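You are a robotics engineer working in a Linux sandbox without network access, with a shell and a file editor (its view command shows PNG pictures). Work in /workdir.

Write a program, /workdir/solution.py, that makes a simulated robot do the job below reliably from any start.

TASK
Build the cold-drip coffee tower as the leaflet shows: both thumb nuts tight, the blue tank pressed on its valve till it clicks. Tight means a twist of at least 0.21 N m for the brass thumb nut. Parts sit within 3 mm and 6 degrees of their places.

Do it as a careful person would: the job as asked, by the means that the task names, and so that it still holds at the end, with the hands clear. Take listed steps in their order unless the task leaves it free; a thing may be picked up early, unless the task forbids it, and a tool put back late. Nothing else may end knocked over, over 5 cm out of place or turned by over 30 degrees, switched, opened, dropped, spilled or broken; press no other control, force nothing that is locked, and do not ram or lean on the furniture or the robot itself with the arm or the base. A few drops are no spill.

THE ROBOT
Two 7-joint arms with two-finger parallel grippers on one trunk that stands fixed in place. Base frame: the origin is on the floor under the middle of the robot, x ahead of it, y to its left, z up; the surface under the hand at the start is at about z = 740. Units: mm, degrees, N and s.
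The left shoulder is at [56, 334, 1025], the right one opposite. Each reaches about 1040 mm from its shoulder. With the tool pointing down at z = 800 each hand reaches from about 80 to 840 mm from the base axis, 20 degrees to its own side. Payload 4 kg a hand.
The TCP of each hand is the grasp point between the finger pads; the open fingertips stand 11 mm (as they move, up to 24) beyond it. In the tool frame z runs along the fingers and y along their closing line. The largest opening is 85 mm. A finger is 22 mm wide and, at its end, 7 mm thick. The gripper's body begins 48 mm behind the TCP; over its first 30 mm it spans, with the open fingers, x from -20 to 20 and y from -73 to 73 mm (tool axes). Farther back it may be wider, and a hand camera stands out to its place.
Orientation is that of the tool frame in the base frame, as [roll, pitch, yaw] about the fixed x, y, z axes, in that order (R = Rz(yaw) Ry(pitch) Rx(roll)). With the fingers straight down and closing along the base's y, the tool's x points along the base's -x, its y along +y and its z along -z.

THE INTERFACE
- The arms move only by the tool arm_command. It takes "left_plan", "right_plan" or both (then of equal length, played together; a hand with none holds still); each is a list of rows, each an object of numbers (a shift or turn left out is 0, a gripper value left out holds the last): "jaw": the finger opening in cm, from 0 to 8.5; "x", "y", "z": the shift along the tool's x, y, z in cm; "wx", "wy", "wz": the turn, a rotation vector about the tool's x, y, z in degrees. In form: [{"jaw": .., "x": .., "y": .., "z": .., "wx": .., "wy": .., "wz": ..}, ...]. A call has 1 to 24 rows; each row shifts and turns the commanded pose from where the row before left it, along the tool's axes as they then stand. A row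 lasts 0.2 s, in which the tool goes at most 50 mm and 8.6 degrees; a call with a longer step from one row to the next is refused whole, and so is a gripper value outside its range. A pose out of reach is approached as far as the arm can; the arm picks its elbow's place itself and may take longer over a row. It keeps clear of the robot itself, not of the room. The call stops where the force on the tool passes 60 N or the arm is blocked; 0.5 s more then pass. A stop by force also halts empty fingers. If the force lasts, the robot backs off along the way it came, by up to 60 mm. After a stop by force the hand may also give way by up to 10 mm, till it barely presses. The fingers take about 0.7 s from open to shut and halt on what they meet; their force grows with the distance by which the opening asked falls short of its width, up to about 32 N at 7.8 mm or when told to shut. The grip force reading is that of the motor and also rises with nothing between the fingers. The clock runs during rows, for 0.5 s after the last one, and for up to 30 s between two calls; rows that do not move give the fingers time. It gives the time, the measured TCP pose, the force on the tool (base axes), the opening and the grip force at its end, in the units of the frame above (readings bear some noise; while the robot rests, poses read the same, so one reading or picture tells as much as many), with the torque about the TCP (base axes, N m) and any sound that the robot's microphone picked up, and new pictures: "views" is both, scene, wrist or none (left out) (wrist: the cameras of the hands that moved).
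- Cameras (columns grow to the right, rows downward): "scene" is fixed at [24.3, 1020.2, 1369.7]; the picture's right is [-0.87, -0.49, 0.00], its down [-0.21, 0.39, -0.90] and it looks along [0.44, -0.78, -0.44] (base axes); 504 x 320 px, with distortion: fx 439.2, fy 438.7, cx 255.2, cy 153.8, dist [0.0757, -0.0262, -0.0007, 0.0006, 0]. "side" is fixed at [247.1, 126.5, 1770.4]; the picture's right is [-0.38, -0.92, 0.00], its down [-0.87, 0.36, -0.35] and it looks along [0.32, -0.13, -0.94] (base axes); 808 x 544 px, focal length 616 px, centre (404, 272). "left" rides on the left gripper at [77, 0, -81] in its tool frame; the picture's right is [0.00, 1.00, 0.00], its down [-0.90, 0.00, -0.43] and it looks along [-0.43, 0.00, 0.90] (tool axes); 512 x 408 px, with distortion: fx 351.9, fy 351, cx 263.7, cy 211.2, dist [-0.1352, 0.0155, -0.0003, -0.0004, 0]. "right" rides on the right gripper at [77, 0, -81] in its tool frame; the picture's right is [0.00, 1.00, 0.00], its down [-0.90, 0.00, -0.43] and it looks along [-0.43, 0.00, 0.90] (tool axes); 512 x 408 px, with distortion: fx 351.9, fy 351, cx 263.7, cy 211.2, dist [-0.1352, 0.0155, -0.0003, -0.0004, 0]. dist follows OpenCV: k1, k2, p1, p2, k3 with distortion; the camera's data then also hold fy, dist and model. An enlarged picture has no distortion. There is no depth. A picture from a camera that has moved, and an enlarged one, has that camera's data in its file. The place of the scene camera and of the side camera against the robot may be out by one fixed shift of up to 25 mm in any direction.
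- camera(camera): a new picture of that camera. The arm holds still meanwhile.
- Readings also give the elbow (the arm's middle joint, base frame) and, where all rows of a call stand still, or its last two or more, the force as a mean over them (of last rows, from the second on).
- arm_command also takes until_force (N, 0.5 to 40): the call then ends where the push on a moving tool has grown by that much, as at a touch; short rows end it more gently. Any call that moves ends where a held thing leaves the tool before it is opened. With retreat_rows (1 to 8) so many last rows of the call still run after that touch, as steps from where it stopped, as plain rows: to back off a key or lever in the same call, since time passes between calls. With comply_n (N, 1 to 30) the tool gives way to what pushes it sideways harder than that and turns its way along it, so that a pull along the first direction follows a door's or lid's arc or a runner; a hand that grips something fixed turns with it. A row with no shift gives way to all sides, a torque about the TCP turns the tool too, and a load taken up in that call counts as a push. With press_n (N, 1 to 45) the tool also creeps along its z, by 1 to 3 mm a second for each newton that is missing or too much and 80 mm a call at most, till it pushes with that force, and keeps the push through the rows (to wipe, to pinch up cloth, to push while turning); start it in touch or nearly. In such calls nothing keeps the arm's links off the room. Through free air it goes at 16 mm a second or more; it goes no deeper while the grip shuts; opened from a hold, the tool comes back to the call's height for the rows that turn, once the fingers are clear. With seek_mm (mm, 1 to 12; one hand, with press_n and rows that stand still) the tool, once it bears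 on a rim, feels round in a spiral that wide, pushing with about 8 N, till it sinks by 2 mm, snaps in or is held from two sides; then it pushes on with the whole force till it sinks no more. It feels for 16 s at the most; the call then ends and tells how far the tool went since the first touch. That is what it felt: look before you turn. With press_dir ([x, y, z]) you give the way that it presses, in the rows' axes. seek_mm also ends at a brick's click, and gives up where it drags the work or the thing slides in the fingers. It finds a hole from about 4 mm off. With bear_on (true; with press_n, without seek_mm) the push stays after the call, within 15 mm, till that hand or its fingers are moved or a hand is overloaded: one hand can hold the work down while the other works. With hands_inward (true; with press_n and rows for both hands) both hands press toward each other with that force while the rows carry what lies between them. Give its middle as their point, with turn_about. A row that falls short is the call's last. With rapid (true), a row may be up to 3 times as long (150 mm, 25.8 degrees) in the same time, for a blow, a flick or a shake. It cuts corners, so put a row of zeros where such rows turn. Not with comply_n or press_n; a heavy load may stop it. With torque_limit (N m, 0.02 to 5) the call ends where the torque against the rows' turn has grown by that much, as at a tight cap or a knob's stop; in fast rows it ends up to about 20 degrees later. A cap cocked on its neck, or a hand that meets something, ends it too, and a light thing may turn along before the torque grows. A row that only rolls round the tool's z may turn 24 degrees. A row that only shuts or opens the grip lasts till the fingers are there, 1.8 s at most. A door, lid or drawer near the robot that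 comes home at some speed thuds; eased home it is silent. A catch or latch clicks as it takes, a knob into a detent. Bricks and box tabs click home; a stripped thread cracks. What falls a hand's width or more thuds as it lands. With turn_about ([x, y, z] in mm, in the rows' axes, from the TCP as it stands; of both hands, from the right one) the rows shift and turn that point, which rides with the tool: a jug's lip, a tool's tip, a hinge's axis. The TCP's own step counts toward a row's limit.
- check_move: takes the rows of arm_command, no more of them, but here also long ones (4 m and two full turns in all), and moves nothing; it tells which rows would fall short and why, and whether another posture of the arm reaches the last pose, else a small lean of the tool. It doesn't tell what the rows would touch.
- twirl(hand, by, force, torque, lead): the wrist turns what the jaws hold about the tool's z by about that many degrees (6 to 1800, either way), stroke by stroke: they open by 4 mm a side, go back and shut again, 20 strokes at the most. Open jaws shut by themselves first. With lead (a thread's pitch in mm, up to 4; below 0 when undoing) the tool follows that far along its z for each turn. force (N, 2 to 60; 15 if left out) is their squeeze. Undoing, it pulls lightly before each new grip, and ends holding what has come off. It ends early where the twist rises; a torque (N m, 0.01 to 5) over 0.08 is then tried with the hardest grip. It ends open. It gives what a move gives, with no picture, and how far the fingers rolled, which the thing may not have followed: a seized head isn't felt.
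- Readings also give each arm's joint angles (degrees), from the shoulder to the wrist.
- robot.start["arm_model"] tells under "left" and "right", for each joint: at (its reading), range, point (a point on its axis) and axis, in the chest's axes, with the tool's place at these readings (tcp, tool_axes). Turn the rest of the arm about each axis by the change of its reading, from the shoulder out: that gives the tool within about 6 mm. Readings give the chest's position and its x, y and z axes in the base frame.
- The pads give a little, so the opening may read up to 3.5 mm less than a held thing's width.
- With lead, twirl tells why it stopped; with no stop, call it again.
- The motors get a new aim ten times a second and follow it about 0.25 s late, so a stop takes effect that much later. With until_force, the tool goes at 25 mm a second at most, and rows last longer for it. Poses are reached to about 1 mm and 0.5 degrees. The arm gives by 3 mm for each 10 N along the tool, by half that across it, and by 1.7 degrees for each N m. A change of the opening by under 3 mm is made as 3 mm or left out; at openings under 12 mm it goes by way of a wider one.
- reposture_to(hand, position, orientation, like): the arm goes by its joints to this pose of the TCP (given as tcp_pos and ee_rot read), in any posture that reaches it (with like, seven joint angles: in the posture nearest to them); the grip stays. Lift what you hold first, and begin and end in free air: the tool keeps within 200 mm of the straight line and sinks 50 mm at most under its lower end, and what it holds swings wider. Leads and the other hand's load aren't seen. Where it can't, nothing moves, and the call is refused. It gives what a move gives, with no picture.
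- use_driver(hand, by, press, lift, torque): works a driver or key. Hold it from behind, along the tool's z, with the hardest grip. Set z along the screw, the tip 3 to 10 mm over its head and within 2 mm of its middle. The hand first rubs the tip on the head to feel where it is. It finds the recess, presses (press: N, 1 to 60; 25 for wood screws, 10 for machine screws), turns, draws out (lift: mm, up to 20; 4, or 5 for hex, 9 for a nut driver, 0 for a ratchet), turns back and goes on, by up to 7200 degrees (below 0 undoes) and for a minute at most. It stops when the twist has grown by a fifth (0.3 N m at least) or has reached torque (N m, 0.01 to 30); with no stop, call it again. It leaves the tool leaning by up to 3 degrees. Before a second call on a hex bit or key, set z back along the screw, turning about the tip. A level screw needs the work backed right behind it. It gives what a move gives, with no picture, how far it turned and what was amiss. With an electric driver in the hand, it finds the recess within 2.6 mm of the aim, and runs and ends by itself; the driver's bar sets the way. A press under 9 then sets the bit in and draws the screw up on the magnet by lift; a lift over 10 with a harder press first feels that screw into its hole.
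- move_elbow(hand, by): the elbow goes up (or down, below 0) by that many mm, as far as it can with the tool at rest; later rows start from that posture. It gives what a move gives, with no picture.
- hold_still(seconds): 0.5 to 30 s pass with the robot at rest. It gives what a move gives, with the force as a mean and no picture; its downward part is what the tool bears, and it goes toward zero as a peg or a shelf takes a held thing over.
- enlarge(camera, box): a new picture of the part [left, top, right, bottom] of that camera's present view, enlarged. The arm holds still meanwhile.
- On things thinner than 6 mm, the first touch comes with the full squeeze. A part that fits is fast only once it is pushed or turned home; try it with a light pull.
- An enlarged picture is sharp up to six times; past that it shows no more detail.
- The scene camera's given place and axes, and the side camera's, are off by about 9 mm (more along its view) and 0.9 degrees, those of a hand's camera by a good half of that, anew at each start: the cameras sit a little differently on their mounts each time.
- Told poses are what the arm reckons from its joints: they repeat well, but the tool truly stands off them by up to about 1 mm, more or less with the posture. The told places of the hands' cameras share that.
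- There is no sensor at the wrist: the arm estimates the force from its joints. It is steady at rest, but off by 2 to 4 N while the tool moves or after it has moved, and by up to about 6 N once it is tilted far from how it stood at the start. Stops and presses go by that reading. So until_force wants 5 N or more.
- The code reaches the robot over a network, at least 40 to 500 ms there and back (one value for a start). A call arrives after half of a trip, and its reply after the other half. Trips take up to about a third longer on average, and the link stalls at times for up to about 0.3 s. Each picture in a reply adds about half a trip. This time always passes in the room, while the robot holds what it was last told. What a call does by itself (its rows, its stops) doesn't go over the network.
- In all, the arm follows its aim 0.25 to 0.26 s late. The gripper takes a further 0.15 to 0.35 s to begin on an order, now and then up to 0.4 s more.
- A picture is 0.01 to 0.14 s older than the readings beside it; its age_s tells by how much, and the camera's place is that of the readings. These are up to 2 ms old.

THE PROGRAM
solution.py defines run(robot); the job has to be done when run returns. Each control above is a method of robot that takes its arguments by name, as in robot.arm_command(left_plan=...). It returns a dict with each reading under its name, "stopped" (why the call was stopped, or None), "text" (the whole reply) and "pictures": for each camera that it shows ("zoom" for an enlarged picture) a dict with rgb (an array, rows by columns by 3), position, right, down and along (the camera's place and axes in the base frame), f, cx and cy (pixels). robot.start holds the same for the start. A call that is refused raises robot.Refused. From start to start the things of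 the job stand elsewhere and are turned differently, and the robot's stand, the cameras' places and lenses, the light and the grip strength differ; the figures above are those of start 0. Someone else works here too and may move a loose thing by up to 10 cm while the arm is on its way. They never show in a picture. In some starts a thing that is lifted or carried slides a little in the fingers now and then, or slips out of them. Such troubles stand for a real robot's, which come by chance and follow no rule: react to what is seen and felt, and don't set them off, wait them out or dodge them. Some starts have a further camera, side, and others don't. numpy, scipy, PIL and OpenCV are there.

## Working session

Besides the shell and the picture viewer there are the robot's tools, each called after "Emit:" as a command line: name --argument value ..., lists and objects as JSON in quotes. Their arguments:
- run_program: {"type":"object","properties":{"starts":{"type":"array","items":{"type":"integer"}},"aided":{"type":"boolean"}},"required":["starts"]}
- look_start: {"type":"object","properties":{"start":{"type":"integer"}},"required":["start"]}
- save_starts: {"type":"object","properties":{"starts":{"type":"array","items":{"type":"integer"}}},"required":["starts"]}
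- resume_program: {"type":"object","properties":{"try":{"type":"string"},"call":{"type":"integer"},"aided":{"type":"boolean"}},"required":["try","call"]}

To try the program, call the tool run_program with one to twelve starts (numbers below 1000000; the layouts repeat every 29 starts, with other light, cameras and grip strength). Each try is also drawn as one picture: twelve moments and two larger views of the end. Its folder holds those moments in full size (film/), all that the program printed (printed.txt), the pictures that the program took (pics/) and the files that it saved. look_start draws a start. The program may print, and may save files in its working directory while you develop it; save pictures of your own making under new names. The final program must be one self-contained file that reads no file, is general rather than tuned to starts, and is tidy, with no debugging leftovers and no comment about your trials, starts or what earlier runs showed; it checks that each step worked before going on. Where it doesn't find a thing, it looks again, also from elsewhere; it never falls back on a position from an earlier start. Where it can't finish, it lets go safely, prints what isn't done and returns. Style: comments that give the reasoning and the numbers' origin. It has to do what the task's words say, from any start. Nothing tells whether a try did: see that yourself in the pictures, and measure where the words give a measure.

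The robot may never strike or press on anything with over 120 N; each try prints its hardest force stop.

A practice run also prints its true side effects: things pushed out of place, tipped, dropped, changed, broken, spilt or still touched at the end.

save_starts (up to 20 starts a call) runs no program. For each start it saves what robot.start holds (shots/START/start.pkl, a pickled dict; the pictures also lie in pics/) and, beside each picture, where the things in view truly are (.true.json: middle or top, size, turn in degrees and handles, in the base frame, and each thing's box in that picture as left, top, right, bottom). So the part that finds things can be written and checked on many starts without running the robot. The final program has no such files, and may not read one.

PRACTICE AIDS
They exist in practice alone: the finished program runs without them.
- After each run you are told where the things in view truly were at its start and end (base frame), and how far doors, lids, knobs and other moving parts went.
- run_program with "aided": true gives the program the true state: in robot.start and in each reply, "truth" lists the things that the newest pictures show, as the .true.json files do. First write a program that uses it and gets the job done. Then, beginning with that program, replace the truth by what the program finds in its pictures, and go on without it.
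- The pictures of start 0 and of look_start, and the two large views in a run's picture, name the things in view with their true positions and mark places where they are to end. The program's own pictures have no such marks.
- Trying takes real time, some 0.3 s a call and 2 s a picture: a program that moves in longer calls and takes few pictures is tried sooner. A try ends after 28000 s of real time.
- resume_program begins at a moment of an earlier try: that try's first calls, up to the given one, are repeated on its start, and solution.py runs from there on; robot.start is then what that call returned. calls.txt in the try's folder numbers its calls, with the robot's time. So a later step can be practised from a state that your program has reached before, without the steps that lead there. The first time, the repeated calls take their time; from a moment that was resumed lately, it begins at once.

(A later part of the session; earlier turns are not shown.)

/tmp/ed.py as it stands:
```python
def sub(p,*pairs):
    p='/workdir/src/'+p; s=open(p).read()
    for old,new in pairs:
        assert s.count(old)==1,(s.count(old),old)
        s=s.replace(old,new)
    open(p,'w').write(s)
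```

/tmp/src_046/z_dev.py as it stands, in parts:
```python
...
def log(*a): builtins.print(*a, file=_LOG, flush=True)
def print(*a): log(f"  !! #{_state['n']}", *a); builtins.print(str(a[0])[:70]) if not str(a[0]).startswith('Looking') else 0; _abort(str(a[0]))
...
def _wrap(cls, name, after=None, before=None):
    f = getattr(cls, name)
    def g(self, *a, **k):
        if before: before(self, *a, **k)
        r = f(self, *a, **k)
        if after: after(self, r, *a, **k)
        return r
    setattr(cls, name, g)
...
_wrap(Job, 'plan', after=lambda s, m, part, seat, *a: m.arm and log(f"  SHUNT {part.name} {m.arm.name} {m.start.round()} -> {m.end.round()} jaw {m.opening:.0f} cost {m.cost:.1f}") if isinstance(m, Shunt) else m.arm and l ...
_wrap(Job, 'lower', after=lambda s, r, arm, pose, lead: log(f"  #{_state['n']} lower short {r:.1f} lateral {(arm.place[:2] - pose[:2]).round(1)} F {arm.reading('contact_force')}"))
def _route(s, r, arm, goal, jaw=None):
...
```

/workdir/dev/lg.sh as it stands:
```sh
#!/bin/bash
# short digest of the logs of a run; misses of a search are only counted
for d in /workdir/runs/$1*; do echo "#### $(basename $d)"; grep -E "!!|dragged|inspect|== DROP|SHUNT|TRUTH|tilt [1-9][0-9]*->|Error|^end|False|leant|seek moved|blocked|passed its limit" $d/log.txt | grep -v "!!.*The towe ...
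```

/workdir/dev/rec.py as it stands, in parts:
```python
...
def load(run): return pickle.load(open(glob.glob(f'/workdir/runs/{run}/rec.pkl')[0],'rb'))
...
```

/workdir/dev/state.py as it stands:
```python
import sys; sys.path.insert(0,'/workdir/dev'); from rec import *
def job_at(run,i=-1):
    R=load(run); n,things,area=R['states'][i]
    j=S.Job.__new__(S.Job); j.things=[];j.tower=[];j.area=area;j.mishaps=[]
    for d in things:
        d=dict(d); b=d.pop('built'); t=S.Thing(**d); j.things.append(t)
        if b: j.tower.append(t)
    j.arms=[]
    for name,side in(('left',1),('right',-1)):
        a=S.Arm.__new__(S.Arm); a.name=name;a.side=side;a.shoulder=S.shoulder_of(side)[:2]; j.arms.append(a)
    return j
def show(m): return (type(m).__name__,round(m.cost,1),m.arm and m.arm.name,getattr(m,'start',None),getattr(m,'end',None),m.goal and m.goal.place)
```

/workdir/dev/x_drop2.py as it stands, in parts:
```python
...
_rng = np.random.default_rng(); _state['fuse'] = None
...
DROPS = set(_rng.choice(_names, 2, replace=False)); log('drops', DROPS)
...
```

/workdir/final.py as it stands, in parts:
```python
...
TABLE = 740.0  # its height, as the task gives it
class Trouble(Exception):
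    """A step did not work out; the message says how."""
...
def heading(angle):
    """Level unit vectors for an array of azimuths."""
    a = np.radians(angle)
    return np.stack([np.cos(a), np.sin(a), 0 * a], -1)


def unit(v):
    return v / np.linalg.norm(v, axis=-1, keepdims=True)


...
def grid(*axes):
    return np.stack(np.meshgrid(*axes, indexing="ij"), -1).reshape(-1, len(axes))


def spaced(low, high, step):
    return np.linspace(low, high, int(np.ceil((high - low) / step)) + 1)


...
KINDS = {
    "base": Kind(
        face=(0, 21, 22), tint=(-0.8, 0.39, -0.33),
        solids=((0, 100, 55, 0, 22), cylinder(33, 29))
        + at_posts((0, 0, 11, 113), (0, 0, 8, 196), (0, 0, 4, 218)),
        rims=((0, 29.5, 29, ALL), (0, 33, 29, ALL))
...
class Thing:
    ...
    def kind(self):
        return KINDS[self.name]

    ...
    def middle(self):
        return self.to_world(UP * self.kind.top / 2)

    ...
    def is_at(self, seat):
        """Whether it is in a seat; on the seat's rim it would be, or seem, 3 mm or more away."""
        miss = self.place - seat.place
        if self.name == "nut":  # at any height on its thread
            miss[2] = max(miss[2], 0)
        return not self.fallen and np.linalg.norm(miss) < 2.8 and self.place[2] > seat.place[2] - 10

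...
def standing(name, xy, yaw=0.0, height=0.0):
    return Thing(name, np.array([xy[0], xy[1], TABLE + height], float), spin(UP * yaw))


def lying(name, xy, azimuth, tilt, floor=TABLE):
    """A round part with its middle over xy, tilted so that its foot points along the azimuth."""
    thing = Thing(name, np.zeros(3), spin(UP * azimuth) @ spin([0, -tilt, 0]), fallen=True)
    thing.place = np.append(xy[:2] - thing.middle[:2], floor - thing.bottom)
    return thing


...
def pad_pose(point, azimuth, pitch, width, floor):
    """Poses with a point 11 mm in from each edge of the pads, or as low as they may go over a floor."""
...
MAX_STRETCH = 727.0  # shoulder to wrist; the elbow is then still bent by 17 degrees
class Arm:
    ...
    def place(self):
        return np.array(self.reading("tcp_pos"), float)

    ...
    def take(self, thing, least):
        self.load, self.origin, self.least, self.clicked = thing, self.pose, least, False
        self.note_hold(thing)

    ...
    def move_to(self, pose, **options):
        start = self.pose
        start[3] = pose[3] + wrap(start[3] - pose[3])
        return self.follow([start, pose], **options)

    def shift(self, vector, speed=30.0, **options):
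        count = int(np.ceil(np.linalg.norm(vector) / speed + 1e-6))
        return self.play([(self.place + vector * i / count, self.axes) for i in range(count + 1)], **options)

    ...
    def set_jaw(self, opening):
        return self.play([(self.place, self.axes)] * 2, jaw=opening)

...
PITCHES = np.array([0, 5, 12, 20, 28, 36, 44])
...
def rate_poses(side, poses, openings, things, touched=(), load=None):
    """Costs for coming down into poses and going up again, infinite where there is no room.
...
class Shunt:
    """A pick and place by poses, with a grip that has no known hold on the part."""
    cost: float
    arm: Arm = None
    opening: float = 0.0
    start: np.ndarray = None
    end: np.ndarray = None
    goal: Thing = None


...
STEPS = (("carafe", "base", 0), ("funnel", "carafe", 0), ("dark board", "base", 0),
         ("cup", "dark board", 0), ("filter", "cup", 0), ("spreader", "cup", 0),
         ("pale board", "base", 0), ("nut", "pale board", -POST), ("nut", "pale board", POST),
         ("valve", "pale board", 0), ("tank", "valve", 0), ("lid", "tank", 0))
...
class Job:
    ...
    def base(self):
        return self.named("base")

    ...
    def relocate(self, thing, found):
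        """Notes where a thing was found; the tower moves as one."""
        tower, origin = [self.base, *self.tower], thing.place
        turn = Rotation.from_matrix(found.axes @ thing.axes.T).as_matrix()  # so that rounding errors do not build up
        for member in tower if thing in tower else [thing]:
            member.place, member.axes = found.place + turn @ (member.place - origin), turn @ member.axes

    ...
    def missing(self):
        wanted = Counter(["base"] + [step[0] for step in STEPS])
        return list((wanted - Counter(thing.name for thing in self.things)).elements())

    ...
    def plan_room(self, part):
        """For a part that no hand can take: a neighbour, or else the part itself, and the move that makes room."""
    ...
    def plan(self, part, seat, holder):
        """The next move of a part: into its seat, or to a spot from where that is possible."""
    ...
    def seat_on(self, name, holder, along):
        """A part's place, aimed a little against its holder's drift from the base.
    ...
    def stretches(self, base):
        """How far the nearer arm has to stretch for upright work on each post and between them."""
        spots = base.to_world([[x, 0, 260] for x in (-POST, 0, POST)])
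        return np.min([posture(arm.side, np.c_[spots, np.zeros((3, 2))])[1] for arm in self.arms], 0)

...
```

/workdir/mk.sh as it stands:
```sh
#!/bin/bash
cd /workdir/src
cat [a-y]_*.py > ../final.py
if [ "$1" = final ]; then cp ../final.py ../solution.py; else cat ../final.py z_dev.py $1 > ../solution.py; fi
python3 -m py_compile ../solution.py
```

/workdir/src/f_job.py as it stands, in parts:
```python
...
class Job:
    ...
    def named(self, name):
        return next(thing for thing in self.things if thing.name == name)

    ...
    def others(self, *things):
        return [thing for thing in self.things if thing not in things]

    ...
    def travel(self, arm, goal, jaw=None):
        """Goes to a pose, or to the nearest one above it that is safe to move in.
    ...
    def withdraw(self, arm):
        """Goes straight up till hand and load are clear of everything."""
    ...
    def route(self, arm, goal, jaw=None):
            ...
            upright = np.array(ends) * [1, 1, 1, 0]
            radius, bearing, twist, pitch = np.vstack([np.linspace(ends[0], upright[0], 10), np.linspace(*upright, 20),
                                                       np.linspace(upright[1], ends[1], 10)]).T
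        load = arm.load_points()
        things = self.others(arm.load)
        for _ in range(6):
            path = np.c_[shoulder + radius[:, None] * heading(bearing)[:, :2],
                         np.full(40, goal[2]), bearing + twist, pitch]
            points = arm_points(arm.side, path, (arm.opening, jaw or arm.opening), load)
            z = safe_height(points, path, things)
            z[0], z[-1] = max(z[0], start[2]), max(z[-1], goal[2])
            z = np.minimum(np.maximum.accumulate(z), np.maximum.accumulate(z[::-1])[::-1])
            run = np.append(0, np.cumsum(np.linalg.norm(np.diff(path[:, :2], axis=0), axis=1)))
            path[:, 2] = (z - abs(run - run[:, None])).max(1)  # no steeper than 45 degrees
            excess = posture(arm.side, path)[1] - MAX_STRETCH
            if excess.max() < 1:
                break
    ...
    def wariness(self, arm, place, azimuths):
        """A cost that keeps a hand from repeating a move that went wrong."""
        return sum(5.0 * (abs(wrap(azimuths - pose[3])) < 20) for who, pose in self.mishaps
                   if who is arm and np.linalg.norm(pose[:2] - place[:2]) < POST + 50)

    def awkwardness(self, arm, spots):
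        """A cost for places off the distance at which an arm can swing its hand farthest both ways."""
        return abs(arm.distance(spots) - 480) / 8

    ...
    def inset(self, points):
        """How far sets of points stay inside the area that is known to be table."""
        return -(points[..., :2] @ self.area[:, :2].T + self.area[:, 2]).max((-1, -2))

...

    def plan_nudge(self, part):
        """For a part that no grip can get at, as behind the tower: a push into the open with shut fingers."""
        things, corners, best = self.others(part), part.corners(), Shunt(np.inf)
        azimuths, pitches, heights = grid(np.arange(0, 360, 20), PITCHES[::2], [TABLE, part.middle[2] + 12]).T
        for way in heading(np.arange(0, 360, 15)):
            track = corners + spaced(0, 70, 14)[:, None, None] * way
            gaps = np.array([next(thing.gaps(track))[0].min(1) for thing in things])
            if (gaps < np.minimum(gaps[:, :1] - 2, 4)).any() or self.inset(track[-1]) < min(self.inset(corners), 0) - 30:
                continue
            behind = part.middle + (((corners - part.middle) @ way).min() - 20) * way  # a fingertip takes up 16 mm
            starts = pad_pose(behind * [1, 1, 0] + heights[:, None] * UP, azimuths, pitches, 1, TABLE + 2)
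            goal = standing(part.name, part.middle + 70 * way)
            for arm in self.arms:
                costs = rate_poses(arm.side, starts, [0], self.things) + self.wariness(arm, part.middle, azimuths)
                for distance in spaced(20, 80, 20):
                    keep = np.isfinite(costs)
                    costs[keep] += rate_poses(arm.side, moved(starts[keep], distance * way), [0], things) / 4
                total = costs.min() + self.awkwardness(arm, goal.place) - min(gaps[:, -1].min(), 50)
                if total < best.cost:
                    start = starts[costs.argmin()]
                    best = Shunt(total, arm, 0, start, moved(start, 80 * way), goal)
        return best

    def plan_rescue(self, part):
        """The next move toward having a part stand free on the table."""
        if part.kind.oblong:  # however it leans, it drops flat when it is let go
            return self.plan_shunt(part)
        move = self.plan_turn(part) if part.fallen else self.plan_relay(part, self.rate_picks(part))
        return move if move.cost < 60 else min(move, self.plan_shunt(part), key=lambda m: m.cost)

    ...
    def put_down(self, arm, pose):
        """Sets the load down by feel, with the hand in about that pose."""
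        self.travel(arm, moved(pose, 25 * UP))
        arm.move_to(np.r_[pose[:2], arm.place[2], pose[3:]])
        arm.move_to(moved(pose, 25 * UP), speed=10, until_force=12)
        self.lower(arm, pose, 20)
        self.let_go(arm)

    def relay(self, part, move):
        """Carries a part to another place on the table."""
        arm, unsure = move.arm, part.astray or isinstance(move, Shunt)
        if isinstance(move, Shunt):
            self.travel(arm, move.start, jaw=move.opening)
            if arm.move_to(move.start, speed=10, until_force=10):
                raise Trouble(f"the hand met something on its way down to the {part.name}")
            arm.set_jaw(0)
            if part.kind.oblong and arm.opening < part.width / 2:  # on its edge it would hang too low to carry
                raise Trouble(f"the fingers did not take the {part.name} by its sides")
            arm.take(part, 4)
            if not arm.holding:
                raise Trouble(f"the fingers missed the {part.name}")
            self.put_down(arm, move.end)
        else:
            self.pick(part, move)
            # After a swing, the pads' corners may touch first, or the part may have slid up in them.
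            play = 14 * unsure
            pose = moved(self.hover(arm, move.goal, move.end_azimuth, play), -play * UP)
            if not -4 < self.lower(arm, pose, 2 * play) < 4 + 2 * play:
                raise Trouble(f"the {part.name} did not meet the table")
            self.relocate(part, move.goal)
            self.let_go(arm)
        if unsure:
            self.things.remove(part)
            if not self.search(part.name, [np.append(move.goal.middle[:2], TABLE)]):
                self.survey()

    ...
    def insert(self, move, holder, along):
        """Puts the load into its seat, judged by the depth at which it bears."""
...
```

```bash
cd /workdir; python3 - <<'E'
import re
p='/workdir/src/f_job.py'; s=open(p).read()
a=s.index('    def plan_nudge'); b=s.index('    def plan_rescue')
s=s[:a]+'''    def plan_nudge(self, part):
        """For a part that no grip can get at, as behind the tower: a push into the open with shut fingers."""
        things, corners, best = self.others(part), part.corners(), Shunt(np.inf)
        # Shut fingertips take up 16 mm round their middle; a part that lies askew needs more.
        azimuths, pitches, heights, backs = grid(np.arange(0, 360, 20), PITCHES[::2],
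                                                 [TABLE, part.middle[2] + 12], [20, 32]).T
        for way in heading(np.arange(0, 360, 15)):
            tips = part.middle + (((corners - part.middle) @ way).min() - backs[:, None]) * way
            starts = pad_pose(np.c_[tips[:, :2], heights], azimuths, pitches, 1, TABLE + 2)
            for arm in self.arms:
                costs = rate_poses(arm.side, starts, [0], self.things) + self.wariness(arm, part.middle, azimuths)
                first = np.array([next(thing.gaps(corners))[0].min() for thing in things])
                for push in spaced(0, 75, 15):
                    gaps = np.array([next(thing.gaps(corners + push * way))[0].min() for thing in things])
                    ends, goal = starts.copy(), standing(part.name, part.middle + push * way)
                    ends[:, :3] += (backs[:, None] + push - 12) * way
                    keep = np.isfinite(costs)
                    if (gaps < np.minimum(first - 2, 4)).any() or not keep.any():
                        break
                    costs[keep] = np.maximum(costs[keep], rate_poses(arm.side, ends[keep], [0], things))
                    total = (costs.min() + self.awkwardness(arm, goal.place) - min(gaps.min(), 50)
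                             - push / 2 - min(self.inset(goal.place[None]), 0))
                    if push > 20 and total < best.cost:
                        best = Shunt(total, arm, 0, starts[costs.argmin()], ends[costs.argmin()], goal)
        return best

'''+s[b:]
open(p,'w').write(s)
E
./mk.sh; cat > /tmp/q.py <<'E'
import sys; sys.path.insert(0,'/workdir/dev')
from state import *
import time
j=job_at('046_start176')
cup=j.named('cup'); lid=j.named('lid')
for k in range(3):
    t0=time.time(); m=j.plan_nudge(cup); print(show(m), time.time()-t0)
    cup.place[:2]+=m.goal.place[:2]-cup.middle[:2]
    r=j.plan_rescue(cup); print(show(r))
    if r.arm: break
E
OMP_NUM_THREADS=1 timeout 500 python3 /tmp/q.py
```

```text
('Shunt', np.float64(20.0), 'right', array([703.3 , -98.13, 792.13,   0.  ,   0.  ]), array([703.3 , -48.13, 792.13,   0.  ,   0.  ]), array([703.3 ,   1.83, 740.  ])) 3.762922763824463
('Shunt', np.float64(43.2), 'left', array([701.74,   6.29, 778.98, 257.11,  44.  ]), array([556.66, 183.34, 779.27, -77.16,  44.  ]), array([560., 180., 740.]))
```

```bash
cd /workdir; cat > dev/mc_nudge.py <<'E'
import sys; sys.path.insert(0,'/workdir/dev')
from state import *
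from final import *
import time,glob,os
rng=np.random.default_rng(int(sys.argv[1])); T=time.time(); C=Counter()
runs=[os.path.basename(d) for d in glob.glob('/workdir/runs/04[126]_*') if os.path.exists(d+'/rec.pkl')]
cache={}
while time.time()-T<float(sys.argv[2]):
    run=rng.choice(runs)
    if run not in cache:
        R=load(run)
        if 'states' not in R: runs.remove(run); continue
        st=[s for s in R['states'] if not any(d['built'] for d in s[1])][-1]; cache[run]=st; del R
    import state; state.load=lambda r: dict(states=[cache[r]])
    j=job_at(run)
    if j.missing() or j.stretches(j.base).max()>MAX_STRETCH-5: continue
    k=rng.integers(0,12); name,holder,along=STEPS[k]
    if name.endswith('board'): continue
    for n,h,al in STEPS[:k]:
        t=next(t for t in j.others(*j.tower) if t.name==n); s=j.seat_on(n,j.named(h),al); t.place,t.axes=s.place,s.axes; j.tower.append(t)
    old=next(t for t in j.others(*j.tower) if t.name==name); j.things.remove(old)
    for _ in range(100):
        xy=j.base.place+rng.uniform(60,170)*heading(rng.uniform(0,360))
        tilt=rng.choice([0,*[r for r in KINDS[name].rests if r>20]])
        part=lying(name,xy,rng.uniform(0,360),tilt) if tilt else standing(name,xy)
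        if all(next(t.gaps(part.corners()))[0].min()>0 for t in j.things if t not in j.tower): break
    j.things.append(part); h=j.named(holder); seat=j.seat_on(name,h,along); res='direct'; trail=[]
    for i in range(5):
        m=j.plan(part,seat,h)
        if m.arm: break
        try: who,m=j.plan_room(part)
        except Trouble: res='FAIL'; break
        if who is part: part.place[:2]+=m.goal.place[:2]-part.middle[:2]; trail.append('nudge')
        else: j.relocate(who,m.goal); trail.append('room')
        res='nudge' if 'nudge' in trail else 'room'
    else: res='LOOP'
    C[res]+=1
    if res!='direct': print(res,trail,run[4:],name,tilt,'rel',((xy-j.base.place)@j.base.axes)[:2].round(),'at',xy[:2].round(),'base',j.base.place[:2].round(),round(j.base.yaw),flush=True)
print(C)
E
(OMP_NUM_THREADS=1 timeout 560 python3 dev/mc_nudge.py 1 420 > /tmp/m1.txt 2>&1 &) ; OMP_NUM_THREADS=1 timeout 560 python3 dev/mc_nudge.py 2 420 > /tmp/m2.txt 2>&1; sleep 20; cat /tmp/m1.txt /tmp/m2.txt | sed 's/\. / /g; s/\.\]/]/g; s/  */ /g' | cut -c1-130 | sort | head -70
```

```text
Counter({'direct': 274, 'nudge': 6, 'FAIL': 5, 'room': 1})
Counter({'direct': 291, 'nudge': 9, 'FAIL': 6})
FAIL ['nudge'] start146 cup 90 rel [79 98] at [ 791 -331] base [ 685 -262] -84
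FAIL ['nudge'] start158 nut 0 rel [-7 92] at [727 17] base [635 9] -90
FAIL ['nudge'] start177 nut 90 rel [115 28] at [703 180] base [638 81] 43
FAIL [] start145 nut 90 rel [-28 79] at [663 10] base [584 -18] -89
FAIL [] start146 cup 180 rel [47 92] at [ 782 -300] base [ 685 -262] -84
FAIL [] start146 nut 0 rel [70 97] at [ 789 -322] base [ 685 -262] -84
FAIL [] start152 nut 0 rel [116 44] at [586 -79] base [ 472 -128] 3
FAIL [] start177 nut 180 rel [119 12] at [716 170] base [638 81] 43
FAIL [] start187 nut 90 rel [-34 78] at [713 41] base [635 7] -90
FAIL [] start187 valve 57 rel [-18 78] at [712 26] base [635 7] -90
FAIL [] start192 nut 180 rel [114 -25] at [667 129] base [619 22] 78
nudge ['nudge', 'nudge'] start151 spreader 0 rel [ 36 -84] at [719 21] base [629 36] 57
nudge ['nudge', 'nudge'] start160 nut 90 rel [-20 71] at [ 523 -120] base [ 595 -106] 85
nudge ['nudge', 'nudge'] start191 lid 70 rel [123 -16] at [689 13] base [565 21] 4
nudge ['nudge'] start135 lid 70 rel [-18 -82] at [636 -91] base [557 -63] 83
nudge ['nudge'] start135 nut 90 rel [-116 3] at [ 540 -178] base [557 -63] 83
nudge ['nudge'] start148 spreader 180 rel [ 50 -89] at [741 74] base [639 83] 56
nudge ['nudge'] start151 nut 90 rel [-61 -80] at [663 -58] base [629 36] 57
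nudge ['nudge'] start160 nut 90 rel [-37 73] at [ 519 -136] base [ 595 -106] 85
nudge ['nudge'] start160 valve 127 rel [-24 -81] at [ 673 -137] base [ 595 -106] 85
nudge ['nudge'] start163 spreader 0 rel [ 84 -86] at [719 80] base [617 16] 78
nudge ['nudge'] start180 spreader 180 rel [ 35 -91] at [712 14] base [616 32] 59
nudge ['nudge'] start191 nut 180 rel [135 7] at [699 36] base [565 21] 4
nudge ['nudge'] start191 tank 0 rel [136 -21] at [702 8] base [565 21] 4
nudge ['nudge'] start215 cup 0 rel [127 12] at [690 -8] base [565 -33] 6
nudge ['room', 'nudge'] start176 nut 90 rel [129 53] at [689 3] base [562 -54] 2
room ['room'] start135 nut 0 rel [-96 76] at [ 470 -149] base [557 -63] 83
```

```bash
cd /workdir; python3 - <<'E'
import sys
sys.path.insert(0,'/tmp')
from ed import sub
sub('f_job.py',
('''    def relay(self, part, move):
        """Carries a part to another place on the table."""
        arm, unsure = move.arm, part.astray or isinstance(move, Shunt)
        if isinstance(move, Shunt):
            self.travel(arm, move.start, jaw=move.opening)
            if arm.move_to(move.start, speed=10, until_force=10):
                raise Trouble(f"the hand met something on its way down to the {part.name}")
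            arm.set_jaw(0)
            if part.kind.oblong and arm.opening < part.width / 2:  # on its edge it would hang too low to carry
                raise Trouble(f"the fingers did not take the {part.name} by its sides")
            arm.take(part, 4)
            if not arm.holding:
                raise Trouble(f"the fingers missed the {part.name}")
            self.put_down(arm, move.end)
        else:
''',
'''    def shunt(self, part, move):
        arm = move.arm
        self.travel(arm, move.start, jaw=move.opening)
        if arm.move_to(move.start, speed=10, until_force=10):
            raise Trouble(f"the hand met something on its way down to the {part.name}")
        if not move.opening:
            arm.move_to(move.end, speed=4, until_force=10)  # slowly, so that it does not roll on
            arm.shift(10 * unit(move.start[:3] - move.end[:3]))
            self.withdraw(arm)
            return
        arm.set_jaw(0)
        if part.kind.oblong and arm.opening < part.width / 2:  # on its edge it would hang too low to carry
            raise Trouble(f"the fingers did not take the {part.name} by its sides")
        arm.take(part, 4)
        if not arm.holding:
            raise Trouble(f"the fingers missed the {part.name}")
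        self.put_down(arm, move.end)

    def relay(self, part, move):
        """Brings a part to another place on the table."""
        arm, unsure = move.arm, part.astray or isinstance(move, Shunt)
        if isinstance(move, Shunt):
            self.shunt(part, move)
        else:
'''),
("(arm.opening, jaw or arm.opening), load)", "(arm.opening, arm.opening if jaw is None else jaw), load)"),
("""            for arm in self.arms:
                costs = rate_poses(arm.side, starts, [0], self.things) + self.wariness(arm, part.middle, azimuths)
                first = np.array([next(thing.gaps(corners))[0].min() for thing in things])
                for push in spaced(0, 75, 15):
                    gaps = np.array([next(thing.gaps(corners + push * way))[0].min() for thing in things])
                    ends, goal = starts.copy(), standing(part.name, part.middle + push * way)
                    ends[:, :3] += (backs[:, None] + push - 12) * way
                    keep = np.isfinite(costs)
                    if (gaps < np.minimum(first - 2, 4)).any() or not keep.any():
                        break
                    costs[keep] = np.maximum(costs[keep], rate_poses(arm.side, ends[keep], [0], things))
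                    total = (costs.min() + self.awkwardness(arm, goal.place) - min(gaps.min(), 50)
                             - push / 2 - min(self.inset(goal.place[None]), 0))
""",
"""            gaps = np.array([next(thing.gaps(corners + pushes[:, None, None] * way))[0].min(1) for thing in things]).T
            for arm in self.arms:
                costs = rate_poses(arm.side, starts, [0], self.things) + self.wariness(arm, part.middle, azimuths)
                for push, room in zip(pushes, gaps):
                    keep, goal = np.isfinite(costs), standing(part.name, part.middle + push * way)
                    if (room < np.minimum(gaps[0] - 2, 4)).any() or not keep.any():
                        break
                    ends = starts + (backs[:, None] + push - 12) * np.append(way, [0, 0])
                    costs[keep] = np.maximum(costs[keep], rate_poses(arm.side, ends[keep], [0], things))
                    total = (costs.min() + self.awkwardness(arm, goal.place) - min(room.min(), 50)
                             - push / 2 - min(self.inset(goal.place[None]), 0))
"""),
("things, corners, best = self.others(part), part.corners(), Shunt(np.inf)\n", "things, corners, pushes, best = self.others(part), part.corners(), spaced(0, 75, 15), Shunt(np.inf)\n"))
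sub('d_plan.py',
('"""A pick and place by poses, with a grip that has no known hold on the part."""',
 '"""A move by poses, with a grip that has no known hold on the part; with no opening, a push."""'))
sub('z_dev.py',
("_wrap(Job, 'lower',", "_wrap(Job, 'plan_room', after=lambda s, r, part: log(f\"  SHUNT ROOM for {part.name}: {r[0].name} {r[1].arm.name}\", getattr(r[1], 'start', np.zeros(1)).round(), getattr(r[1], 'end', r[1].goal.place).round()))\n_wrap(Job, 'lower',"))
E
./mk.sh; awk 'length>120' final.py; OMP_NUM_THREADS=1 timeout 500 python3 /tmp/q.py; cat dev/x_drop2.py
```

```text
('Shunt', np.float64(20.0), 'right', array([703.3 , -98.13, 792.13,   0.  ,   0.  ]), array([703.3 , -48.13, 792.13,   0.  ,   0.  ]), array([703.3 ,   1.83, 740.  ])) 5.144878625869751
('Shunt', np.float64(43.2), 'left', array([701.74,   6.29, 778.98, 257.11,  44.  ]), array([556.66, 183.34, 779.27, -77.16,  44.  ]), array([560., 180., 740.]))
# lets one or two parts fall near the tower, to try the recovery
_rng = np.random.default_rng(); _state['fuse'] = None
_names = ['carafe', 'funnel', 'dark board', 'cup', 'filter', 'spreader', 'pale board', 'nut', 'valve', 'tank', 'lid']
DROPS = set(_rng.choice(_names, 2, replace=False)); log('drops', DROPS)
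_insert = Job.insert
def insert(self, move, holder, along):
    if move.arm.load.name in DROPS: _state['fuse'] = (self.base.place[:2], _rng.uniform(45, 170)); DROPS.discard(move.arm.load.name)
    try: return _insert(self, move, holder, along)
    finally: _state['fuse'] = None
Job.insert = insert
_play = Arm.play
def play(self, frames, jaw=None, **o):
    if _state['fuse'] is None or not self.load or o or jaw is not None: return _play(self, frames, jaw, **o)
    c, r = _state['fuse']
    ks = [i for i, (p, a) in enumerate(frames[:-1]) if np.linalg.norm((p + a @ self.hold[0])[:2] - c) < r]
    if not ks: return _play(self, frames, jaw, **o)
    k = max(0, ks[0] - 2); first = max(0, k - 18)
    if first: _play(self, frames[:first + 1])
    rows = []
    for (p, a), (q, b) in zip(frames[first:k + 4], frames[first + 1:k + 4]):
        rows.append(dict(zip(("x", "y", "z", "wx", "wy", "wz"), map(float, [*((q - p) @ a / 10), *Rotation.from_matrix(a.T @ b).as_rotvec(degrees=True)]))))
    rows[k - first]['jaw'] = (self.opening + 5) / 10
    _state['fuse'] = None
    self.call('arm_command', **{f'{self.name}_plan': rows[:24]}); h = self.held(); self.robot.hold_still(seconds=1); self.set_jaw(max(0, self.load.width - 12))
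    log(f"== DROP {h.name} #{_state['n']} row {k} at {(h.place - [*c, TABLE]).round()} from base")
    return 'the held thing left the tool'
Arm.play = play
ABORT = True
```

Emit:
run_program --starts '[176]' --aided true

```text
start 176: the program ran to its end; ended at 1859 s after 841 calls; force stops 0; side effects: none; picture: runs/047_start176/film.png
truly, at the start (base frame, mm): tower base middle [562.0, -55.0, 849.0], turned -178.0 degrees; clear carafe middle [612.0, 89.0, 770.0], turned -109.0 degrees; black funnel middle [438.0, 160.0, 748.0], turned -136.0 degrees; dark shelf board middle [441.0, 350.0, 746.0], turned -55.0 degrees; amber grounds cup middle [736.0, 33.0, 767.0], turned 9.0 degrees; mesh filter middle [672.0, 412.0, 761.0], turned -87.0 degrees; white drip spreader middle [740.0, 234.0, 747.0], turned 143.0 degrees; pale shelf board middle [561.0, -244.0, 746.0], turned -94.0 degrees; steel drip valve middle [651.0, -344.0, 761.0], turned 80.0 degrees; wooden tank lid middle [733.0, -68.0, 752.0], turned -115.0 degrees; brass thumb nut middle [747.0, -283.0, 747.0], turned -55.0 degrees; brass thumb nut middle [394.0, -106.0, 747.0], turned 145.0 degrees; blue water tank middle [674.0, -227.0, 773.0], turned 0.0 degrees
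truly, at the end (base frame, mm): tower base middle [562.0, -55.0, 849.0], turned -178.0 degrees; clear carafe middle [563.0, -55.0, 792.0], turned 113.0 degrees; black funnel middle [563.0, -55.0, 822.0], turned -135.0 degrees; dark shelf board middle [562.0, -55.0, 858.0], turned 2.0 degrees; amber grounds cup middle [562.0, -55.0, 869.0], turned -12.0 degrees; mesh filter middle [561.0, -55.0, 866.0], turned -130.0 degrees; white drip spreader middle [562.0, -55.0, 896.0], turned 115.0 degrees; pale shelf board middle [563.0, -56.0, 942.0], turned -178.0 degrees; steel drip valve middle [563.0, -56.0, 947.0], turned 82.0 degrees; wooden tank lid middle [563.0, -55.0, 1023.0], turned -143.0 degrees; brass thumb nut middle [632.0, -53.0, 955.0], turned -35.0 degrees; brass thumb nut middle [492.0, -57.0, 955.0], turned 108.0 degrees; blue water tank middle [563.0, -56.0, 985.0], turned -12.0 degrees
The tower stands, with both nuts tight and the tank clicked home.
```

```bash
cd /workdir; dev/lg.sh 047 150 40
```

```text
#### 047_start176
 !! #91 SLIP
 #147 ins carafe at [664 104] m=1.56 tilt 90 err [ 0.7 0.4 -0.2] tilt 90
 TRUTH odd {'carafe': [([673, 117, 769], 90)]}
 plan carafe at [651 98] left pitch -4 az 41->30 cost 12.5 RELAY [534 185] tilt 90->90
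 #176 ins carafe at [560 200] m=1.45 tilt 90 err [ 1.4 0.3 -0.5] tilt 90
 plan carafe at [536 182] left pitch -36 az 30->-120 cost 13.7 RELAY [560 160] tilt 90->0
 !! #291 SLIP
end 841 1859.2 377MB {}
```

```bash
cd /workdir; sed -n '245,250p' runs/046_start176/calls.txt | cut -c1-150; cat > /tmp/mkres.py <<'E'
import sys; sys.path.insert(0,'/workdir/dev')
from state import *
R=load(sys.argv[1]); n,things,area=R['states'][-1]
mounts={r['hand']:r['mount'].tolist() for r in R['fits']}
ts=[(d['name'],d['place'].tolist(),d['axes'].tolist(),d['fallen'],d['built']) for d in things]
open('/workdir/dev/x_resume.py','w').write(f'''
_init = Job.__init__
def __init__(self, robot):
    _init(self, robot); self.area = np.array({area.tolist()})
    for name, place, axes, fallen, built in {ts}:
        self.things.append(Thing(name, np.array(place), np.array(axes), fallen))
        if built: self.tower.append(self.things[-1])
    for arm in self.arms: arm.mount = np.array({mounts}[arm.name])
Job.__init__ = __init__
_install = Job.install
def install(self, *a):
    _install(self, *a); raise KeyboardInterrupt
Job.install = install
ABORT = True
''')
E
python3 /tmp/mkres.py 046_start176; ./mk.sh ../dev/x_resume.py; grep -n "" runs/046_start176/calls.txt | sed -n '298,304p' | cut -c1-120
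```

```text
245 453.2 s enlarge
246 455.3 s arm_command
247 457.5 s arm_command
248 458.7 s arm_command
249 462.2 s arm_command
250 462.3 s enlarge
298:298 561.6 s arm_command
299:299 561.7 s enlarge
300:300 570.6 s arm_command
301:301 575.0 s arm_command
302:302 575.9 s arm_command
303:303 577.5 s arm_command
304:304 578.5 s arm_command
```

```bash
cd /workdir; python3 - <<'E'
p='/workdir/dev/x_resume.py'; s=open(p).read()
s=s.replace("    _init(self, robot);","    robot.start = dict(robot.hold_still(seconds=0.5), pictures={n: robot.camera(camera=n)['pictures'][n] for n in ('left', 'right')})\n    _init(self, robot);")
open(p,'w').write(s)
E
./mk.sh ../dev/x_resume.py; head -c 600 dev/x_resume.py
```

```text
_init = Job.__init__
def __init__(self, robot):
    robot.start = dict(robot.hold_still(seconds=0.5), pictures={n: robot.camera(camera=n)['pictures'][n] for n in ('left', 'right')})
    _init(self, robot); self.area = np.array([[-0.9995719551685088, -0.029255878735813534, 377.4943672988438], [-0.11825977842420096, -0.9929826910913699, -284.94317434138276], [-0.5803582546279492, 0.8143612811800427, -113.8869986065693], [0.9997303862028257, -0.023219709359696448, -763.3766678655112], [-0.9699501446704809, -0.24330375429432516, 342.38059112764483], [-0.9848077530122086, -0.17364817766692778, 356
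```

Emit:
resume_program --try "046_start176" --call 302 --aided true

```text
start 176: the program ran to its end; ended at 900 s after 151 calls; force stops 0; side effects: none; picture: runs/048_start176/film.png
truly, at the start (base frame, mm): tower base middle [562.0, -55.0, 849.0], turned -178.0 degrees; clear carafe middle [612.0, 89.0, 770.0], turned -109.0 degrees; black funnel middle [438.0, 160.0, 748.0], turned -136.0 degrees; dark shelf board middle [441.0, 350.0, 746.0], turned -55.0 degrees; amber grounds cup middle [736.0, 33.0, 767.0], turned 9.0 degrees; mesh filter middle [672.0, 412.0, 761.0], turned -87.0 degrees; white drip spreader middle [740.0, 234.0, 747.0], turned 143.0 degrees; pale shelf board middle [561.0, -244.0, 746.0], turned -94.0 degrees; steel drip valve middle [651.0, -344.0, 761.0], turned 80.0 degrees; wooden tank lid middle [733.0, -68.0, 752.0], turned -115.0 degrees; brass thumb nut middle [747.0, -283.0, 747.0], turned -55.0 degrees; brass thumb nut middle [394.0, -106.0, 747.0], turned 145.0 degrees; blue water tank middle [674.0, -227.0, 773.0], turned 0.0 degrees
truly, at the end (base frame, mm): tower base middle [562.0, -55.0, 849.0], turned -178.0 degrees; clear carafe middle [562.0, -54.0, 792.0], turned -115.0 degrees; black funnel middle [562.0, -54.0, 822.0], turned -150.0 degrees; dark shelf board middle [562.0, -54.0, 858.0], turned 2.0 degrees; amber grounds cup middle [562.0, -53.0, 869.0], turned -31.0 degrees; mesh filter middle [672.0, 412.0, 761.0], turned -87.0 degrees; white drip spreader middle [740.0, 234.0, 747.0], turned 143.0 degrees; pale shelf board middle [561.0, -244.0, 746.0], turned -94.0 degrees; steel drip valve middle [651.0, -344.0, 761.0], turned 80.0 degrees; wooden tank lid middle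 [733.0, -68.0, 752.0], turned -115.0 degrees; brass thumb nut middle [747.0, -283.0, 747.0], turned -55.0 degrees; brass thumb nut middle [394.0, -106.0, 747.0], turned 145.0 degrees; blue water tank middle [674.0, -227.0, 773.0], turned 0.0 degrees
```

```bash
cd /workdir; dev/lg.sh 048 150 40; cat dev/x_drop2.py > dev/x_nudge.py; cat >> dev/x_nudge.py <<'E'
_done = set(); _stand = set(_rng.choice([n for n in _names if n not in DROPS], 2, replace=False)); log('nudge standing', _stand)
_plan = Job.plan
def plan(self, part, seat, holder):
    if part.name not in _done and (part.astray and not part.is_at(seat) or part.name in _stand):
        _done.add(part.name); m = self.plan_nudge(part)
        if m.arm:
            log(f"  SHUNT NUDGE {part.name} tilt {part.tilt:.0f} at {part.middle[:2].round()} -> {m.goal.place[:2].round()} {m.arm.name} {m.start.round()}"); return m
        log('  SHUNT no nudge', part.name)
    return _plan(self, part, seat, holder)
Job.plan = plan
E
./mk.sh ../dev/x_nudge.py
```

```text
#### 048_start176
 #58 ins cup at [703 -28] m=1.57 tilt 88 err [ 0.4 0.1 -0.2] tilt 88
 TRUTH odd {'cup': [([703, -28, 767], 88)]}
 SHUNT ROOM for cup: cup right [ 705 -107 788 100 44] [705 -57 788 100 44]
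 #70 ins cup at [703 2] m=1.41 tilt 76 low -1 err [ 1.1 0.4 -0.6] tilt 76
 SHUNT cup right [712 -0 776 358 12] -> [621 97 777 38 12] jaw 78 cost 27.8
 #90 ins cup at [620 100] m=1.39 tilt 76 err [1.3 0.6 0 ] tilt 76
 plan cup at [636 115] left pitch -20 az 229->-120 cost 15.7 RELAY [540 120] tilt 76->0
end 151 900.1 326MB {}
```

Emit:
run_program --starts '[205,208,212,214,216,220]' --aided true

```text
start 205: the program ran to its end; ended at 1780 s after 712 calls; force stops 0; side effects: none; picture: runs/049_start205/film.png
truly, at the start (base frame, mm): tower base middle [562.0, -55.0, 849.0], turned -178.0 degrees; clear carafe middle [612.0, 89.0, 770.0], turned -109.0 degrees; black funnel middle [438.0, 160.0, 748.0], turned -136.0 degrees; dark shelf board middle [441.0, 350.0, 746.0], turned -55.0 degrees; amber grounds cup middle [736.0, 33.0, 767.0], turned 9.0 degrees; mesh filter middle [672.0, 412.0, 761.0], turned -87.0 degrees; white drip spreader middle [740.0, 234.0, 747.0], turned 143.0 degrees; pale shelf board middle [561.0, -244.0, 746.0], turned -94.0 degrees; steel drip valve middle [651.0, -344.0, 761.0], turned 80.0 degrees; wooden tank lid middle [733.0, -68.0, 752.0], turned -115.0 degrees; brass thumb nut middle [747.0, -283.0, 747.0], turned -55.0 degrees; brass thumb nut middle [394.0, -106.0, 747.0], turned 145.0 degrees; blue water tank middle [674.0, -227.0, 773.0], turned 0.0 degrees
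truly, at the end (base frame, mm): tower base middle [562.0, -55.0, 849.0], turned -178.0 degrees; clear carafe middle [562.0, -55.0, 792.0], turned -115.0 degrees; black funnel middle [562.0, -54.0, 822.0], turned -137.0 degrees; dark shelf board middle [562.0, -55.0, 858.0], turned 2.0 degrees; amber grounds cup middle [562.0, -55.0, 869.0], turned -12.0 degrees; mesh filter middle [562.0, -55.0, 866.0], turned -125.0 degrees; white drip spreader middle [563.0, -55.0, 896.0], turned 74.0 degrees; pale shelf board middle [562.0, -56.0, 942.0], turned -178.0 degrees; steel drip valve middle [562.0, -56.0, 947.0], turned 112.0 degrees; wooden tank lid middle [562.0, -56.0, 1023.0], turned -123.0 degrees; brass thumb nut middle [632.0, -53.0, 955.0], turned -22.0 degrees; brass thumb nut middle [492.0, -57.0, 955.0], turned -171.0 degrees; blue water tank middle [562.0, -56.0, 985.0], turned 17.0 degrees
The tower stands, with both nuts tight and the tank clicked home.

start 208: the program ran to its end; ended at 1644 s after 729 calls; force stops 0; side effects: none; picture: runs/049_start208/film.png
truly, at the start (base frame, mm): tower base middle [729.0, -75.0, 849.0], turned 180.0 degrees; clear carafe middle [838.0, 141.0, 770.0], turned -10.0 degrees; black funnel middle [541.0, 9.0, 748.0], turned 120.0 degrees; dark shelf board middle [695.0, 179.0, 746.0], turned -22.0 degrees; amber grounds cup middle [526.0, 236.0, 767.0], turned -177.0 degrees; mesh filter middle [472.0, 130.0, 761.0], turned -81.0 degrees; white drip spreader middle [634.0, 69.0, 747.0], turned -78.0 degrees; pale shelf board middle [802.0, -294.0, 746.0], turned -96.0 degrees; steel drip valve middle [527.0, -234.0, 761.0], turned 20.0 degrees; wooden tank lid middle [691.0,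 -353.0, 752.0], turned 132.0 degrees; brass thumb nut middle [594.0, -123.0, 747.0], turned 96.0 degrees; brass thumb nut middle [587.0, -366.0, 747.0], turned -19.0 degrees; blue water tank middle [707.0, -580.0, 773.0], turned -176.0 degrees
truly, at the end (base frame, mm): tower base middle [589.0, -88.0, 849.0], turned -173.0 degrees; clear carafe middle [589.0, -88.0, 792.0], turned -40.0 degrees; black funnel middle [590.0, -88.0, 822.0], turned 69.0 degrees; dark shelf board middle [588.0, -88.0, 858.0], turned 7.0 degrees; amber grounds cup middle [588.0, -88.0, 869.0], turned -177.0 degrees; mesh filter middle [588.0, -88.0, 866.0], turned -84.0 degrees; white drip spreader middle [588.0, -88.0, 896.0], turned -86.0 degrees; pale shelf board middle [589.0, -88.0, 942.0], turned -173.0 degrees; steel drip valve middle [589.0, -88.0, 947.0], turned 19.0 degrees; wooden tank lid middle [588.0, -87.0, 1023.0], turned 122.0 degrees; brass thumb nut middle [519.0, -96.0, 955.0], turned 137.0 degrees; brass thumb nut middle [658.0, -79.0, 955.0], turned -33.0 degrees; blue water tank middle [589.0, -88.0, 985.0], turned -125.0 degrees
The tower stands, with both nuts tight and the tank clicked home.

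start 212: the program ran to its end; ended at 1755 s after 732 calls; force stops 0; side effects: none; picture: runs/049_start212/film.png
truly, at the start (base frame, mm): tower base middle [617.0, -44.0, 849.0], turned 10.0 degrees; clear carafe middle [427.0, 61.0, 770.0], turned -87.0 degrees; black funnel middle [728.0, 458.0, 748.0], turned -112.0 degrees; dark shelf board middle [552.0, 423.0, 746.0], turned 105.0 degrees; amber grounds cup middle [675.0, 284.0, 767.0], turned -27.0 degrees; mesh filter middle [749.0, 136.0, 761.0], turned 150.0 degrees; white drip spreader middle [553.0, 104.0, 747.0], turned -149.0 degrees; pale shelf board middle [735.0, -210.0, 746.0], turned -166.0 degrees; steel drip valve middle [388.0, -336.0, 761.0], turned -128.0 degrees; wooden tank lid middle [656.0, -397.0, 752.0], turned 2.0 degrees; brass thumb nut middle [455.0, -27.0, 747.0], turned -40.0 degrees; brass thumb nut middle [468.0, -229.0, 747.0], turned 77.0 degrees; blue water tank middle [538.0, -422.0, 773.0], turned -134.0 degrees
truly, at the end (base frame, mm): tower base middle [580.0, -73.0, 849.0], turned 23.0 degrees; clear carafe middle [581.0, -74.0, 792.0], turned -87.0 degrees; black funnel middle [581.0, -74.0, 822.0], turned -146.0 degrees; dark shelf board middle [580.0, -73.0, 858.0], turned 23.0 degrees; amber grounds cup middle [580.0, -73.0, 869.0], turned -2.0 degrees; mesh filter middle [580.0, -73.0, 866.0], turned 151.0 degrees; white drip spreader middle [581.0, -73.0, 896.0], turned -169.0 degrees; pale shelf board middle [581.0, -73.0, 942.0], turned -157.0 degrees; steel drip valve middle [581.0, -73.0, 947.0], turned -124.0 degrees; wooden tank lid middle [581.0, -73.0, 1023.0], turned 93.0 degrees; brass thumb nut middle [516.0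, -100.0, 955.0], turned -114.0 degrees; brass thumb nut middle [645.0, -46.0, 955.0], turned 44.0 degrees; blue water tank middle [581.0, -73.0, 985.0], turned -62.0 degrees
The tower stands, with both nuts tight and the tank clicked home.

start 214: the program ran to its end; ended at 1492 s after 611 calls; force stops 0; side effects: none; picture: runs/049_start214/film.png
truly, at the start (base frame, mm): tower base middle [492.0, -81.0, 849.0], turned 84.0 degrees; clear carafe middle [504.0, 176.0, 770.0], turned -69.0 degrees; black funnel middle [500.0, 72.0, 748.0], turned 9.0 degrees; dark shelf board middle [669.0, 83.0, 746.0], turned 142.0 degrees; amber grounds cup middle [534.0, 277.0, 767.0], turned -123.0 degrees; mesh filter middle [709.0, -85.0, 761.0], turned -129.0 degrees; white drip spreader middle [666.0, 222.0, 747.0], turned -68.0 degrees; pale shelf board middle [692.0, -194.0, 746.0], turned 15.0 degrees; steel drip valve middle [521.0, -490.0, 761.0], turned 44.0 degrees; wooden tank lid middle [536.0, -249.0, 752.0], turned -157.0 degrees; brass thumb nut middle [554.0, -339.0, 747.0], turned 128.0 degrees; brass thumb nut middle [678.0, -378.0, 747.0], turned 52.0 degrees; blue water tank middle [834.0, -299.0, 773.0], turned -169.0 degrees
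truly, at the end (base frame, mm): tower base middle [492.0, -81.0, 849.0], turned 84.0 degrees; clear carafe middle [493.0, -80.0, 792.0], turned -83.0 degrees; black funnel middle [493.0, -81.0, 822.0], turned -13.0 degrees; dark shelf board middle [493.0, -81.0, 858.0], turned 84.0 degrees; amber grounds cup middle [492.0, -81.0, 869.0], turned 141.0 degrees; mesh filter middle [492.0, -80.0, 866.0], turned -113.0 degrees; white drip spreader middle [492.0, -81.0, 896.0], turned -126.0 degrees; pale shelf board middle [493.0, -81.0, 942.0], turned 84.0 degrees; wooden tank lid middle [494.0, -81.0, 1023.0], turned -81.0 degrees; brass thumb nut middle [485.0, -150.0, 955.0], turned 90.0 degrees; brass thumb nut middle [500.0, -11.0, 955.0], turned 58.0 degrees; blue water tank middle [494.0, -81.0, 985.0], turned -88.0 degrees
The tower stands, with both nuts tight and the tank clicked home.

start 216: the program ran to its end; ended at 2586 s after 862 calls; force stops 0; side effects: none; picture: runs/049_start216/film.png
truly, at the start (base frame, mm): tower base middle [635.0, 8.0, 849.0], turned -90.0 degrees; clear carafe middle [474.0, 146.0, 770.0], turned 36.0 degrees; black funnel middle [758.0, 281.0, 748.0], turned 176.0 degrees; dark shelf board middle [576.0, 242.0, 746.0], turned -97.0 degrees; amber grounds cup middle [506.0, 55.0, 767.0], turned -7.0 degrees; mesh filter middle [680.0, 245.0, 761.0], turned 59.0 degrees; white drip spreader middle [793.0, 49.0, 747.0], turned 45.0 degrees; pale shelf board middle [656.0, -413.0, 746.0], turned 129.0 degrees; steel drip valve middle [680.0, -201.0, 761.0], turned 46.0 degrees; wooden tank lid middle [514.0, -268.0, 752.0], turned 80.0 degrees; brass thumb nut middle [499.0, -192.0, 747.0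], turned -39.0 degrees; brass thumb nut middle [732.0, -108.0, 747.0], turned -135.0 degrees; blue water tank middle [490.0, -31.0, 773.0], turned 19.0 degrees
truly, at the end (base frame, mm): tower base middle [635.0, 8.0, 849.0], turned -90.0 degrees; clear carafe middle [635.0, 7.0, 792.0], turned 27.0 degrees; black funnel middle [635.0, 7.0, 822.0], turned 137.0 degrees; dark shelf board middle [635.0, 7.0, 858.0], turned -90.0 degrees; amber grounds cup middle [635.0, 7.0, 869.0], turned 2.0 degrees; mesh filter middle [635.0, 7.0, 866.0], turned 55.0 degrees; white drip spreader middle [635.0, 7.0, 896.0], turned -3.0 degrees; pale shelf board middle [635.0, 7.0, 942.0], turned -90.0 degrees; steel drip valve middle [617.0, 52.0, 782.0], turned -98.0 degrees; wooden tank lid middle [590.0, -46.0, 774.0], turned 65.0 degrees; brass thumb nut middle [634.0, 78.0, 955.0], turned -23.0 degrees; brass thumb nut middle [635.0, -62.0, 955.0], turned -151.0 degrees; blue water tank middle [585.0, 56.0, 803.0], turned -142.0 degrees
Starting afresh: the lid cannot be found.

start 220: the program ran to its end; ended at 3049 s after 1188 calls; force stops 0; side effects: none; picture: runs/049_start220/film.png
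truly, at the start (base frame, mm): tower base middle [662.0, 28.0, 849.0], turned 3.0 degrees; clear carafe middle [703.0, 201.0, 770.0], turned 129.0 degrees; black funnel middle [616.0, 162.0, 748.0], turned 86.0 degrees; dark shelf board middle [469.0, 265.0, 746.0], turned -98.0 degrees; amber grounds cup middle [636.0, 366.0, 767.0], turned 169.0 degrees; mesh filter middle [455.0, 481.0, 761.0], turned 88.0 degrees; white drip spreader middle [606.0, 252.0, 747.0], turned 28.0 degrees; pale shelf board middle [550.0, -159.0, 746.0], turned -87.0 degrees; steel drip valve middle [535.0, -324.0, 761.0], turned -130.0 degrees; wooden tank lid middle [672.0, -169.0, 752.0], turned -156.0 degrees; brass thumb nut middle [431.0, -138.0, 747.0], turned 123.0 degrees; brass thumb nut middle [752.0, -265.0, 747.0], turned -90.0 degrees; blue water tank middle [449.0, 26.0, 773.0], turned -143.0 degrees
truly, at the end (base frame, mm): tower base middle [564.0, 20.0, 849.0], turned 3.0 degrees; clear carafe middle [563.0, 20.0, 792.0], turned -144.0 degrees; black funnel middle [563.0, 20.0, 822.0], turned 71.0 degrees; dark shelf board middle [564.0, 19.0, 858.0], turned -177.0 degrees; amber grounds cup middle [563.0, 20.0, 869.0], turned 172.0 degrees; mesh filter middle [563.0, 20.0, 866.0], turned 83.0 degrees; white drip spreader middle [563.0, 20.0, 896.0], turned 53.0 degrees; pale shelf board middle [564.0, 19.0, 942.0], turned -178.0 degrees; steel drip valve middle [565.0, 19.0, 947.0], turned -127.0 degrees; wooden tank lid middle [564.0, 19.0, 1023.0], turned -139.0 degrees; brass thumb nut middle [494.0, 17.0, 955.0], turned 91.0 degrees; brass thumb nut middle [633.0, 23.0, 955.0], turned 49.0 degrees; blue water tank middle [565.0, 19.0, 985.0], turned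 -152.0 degrees
The tower stands, with both nuts tight and the tank clicked home.
```

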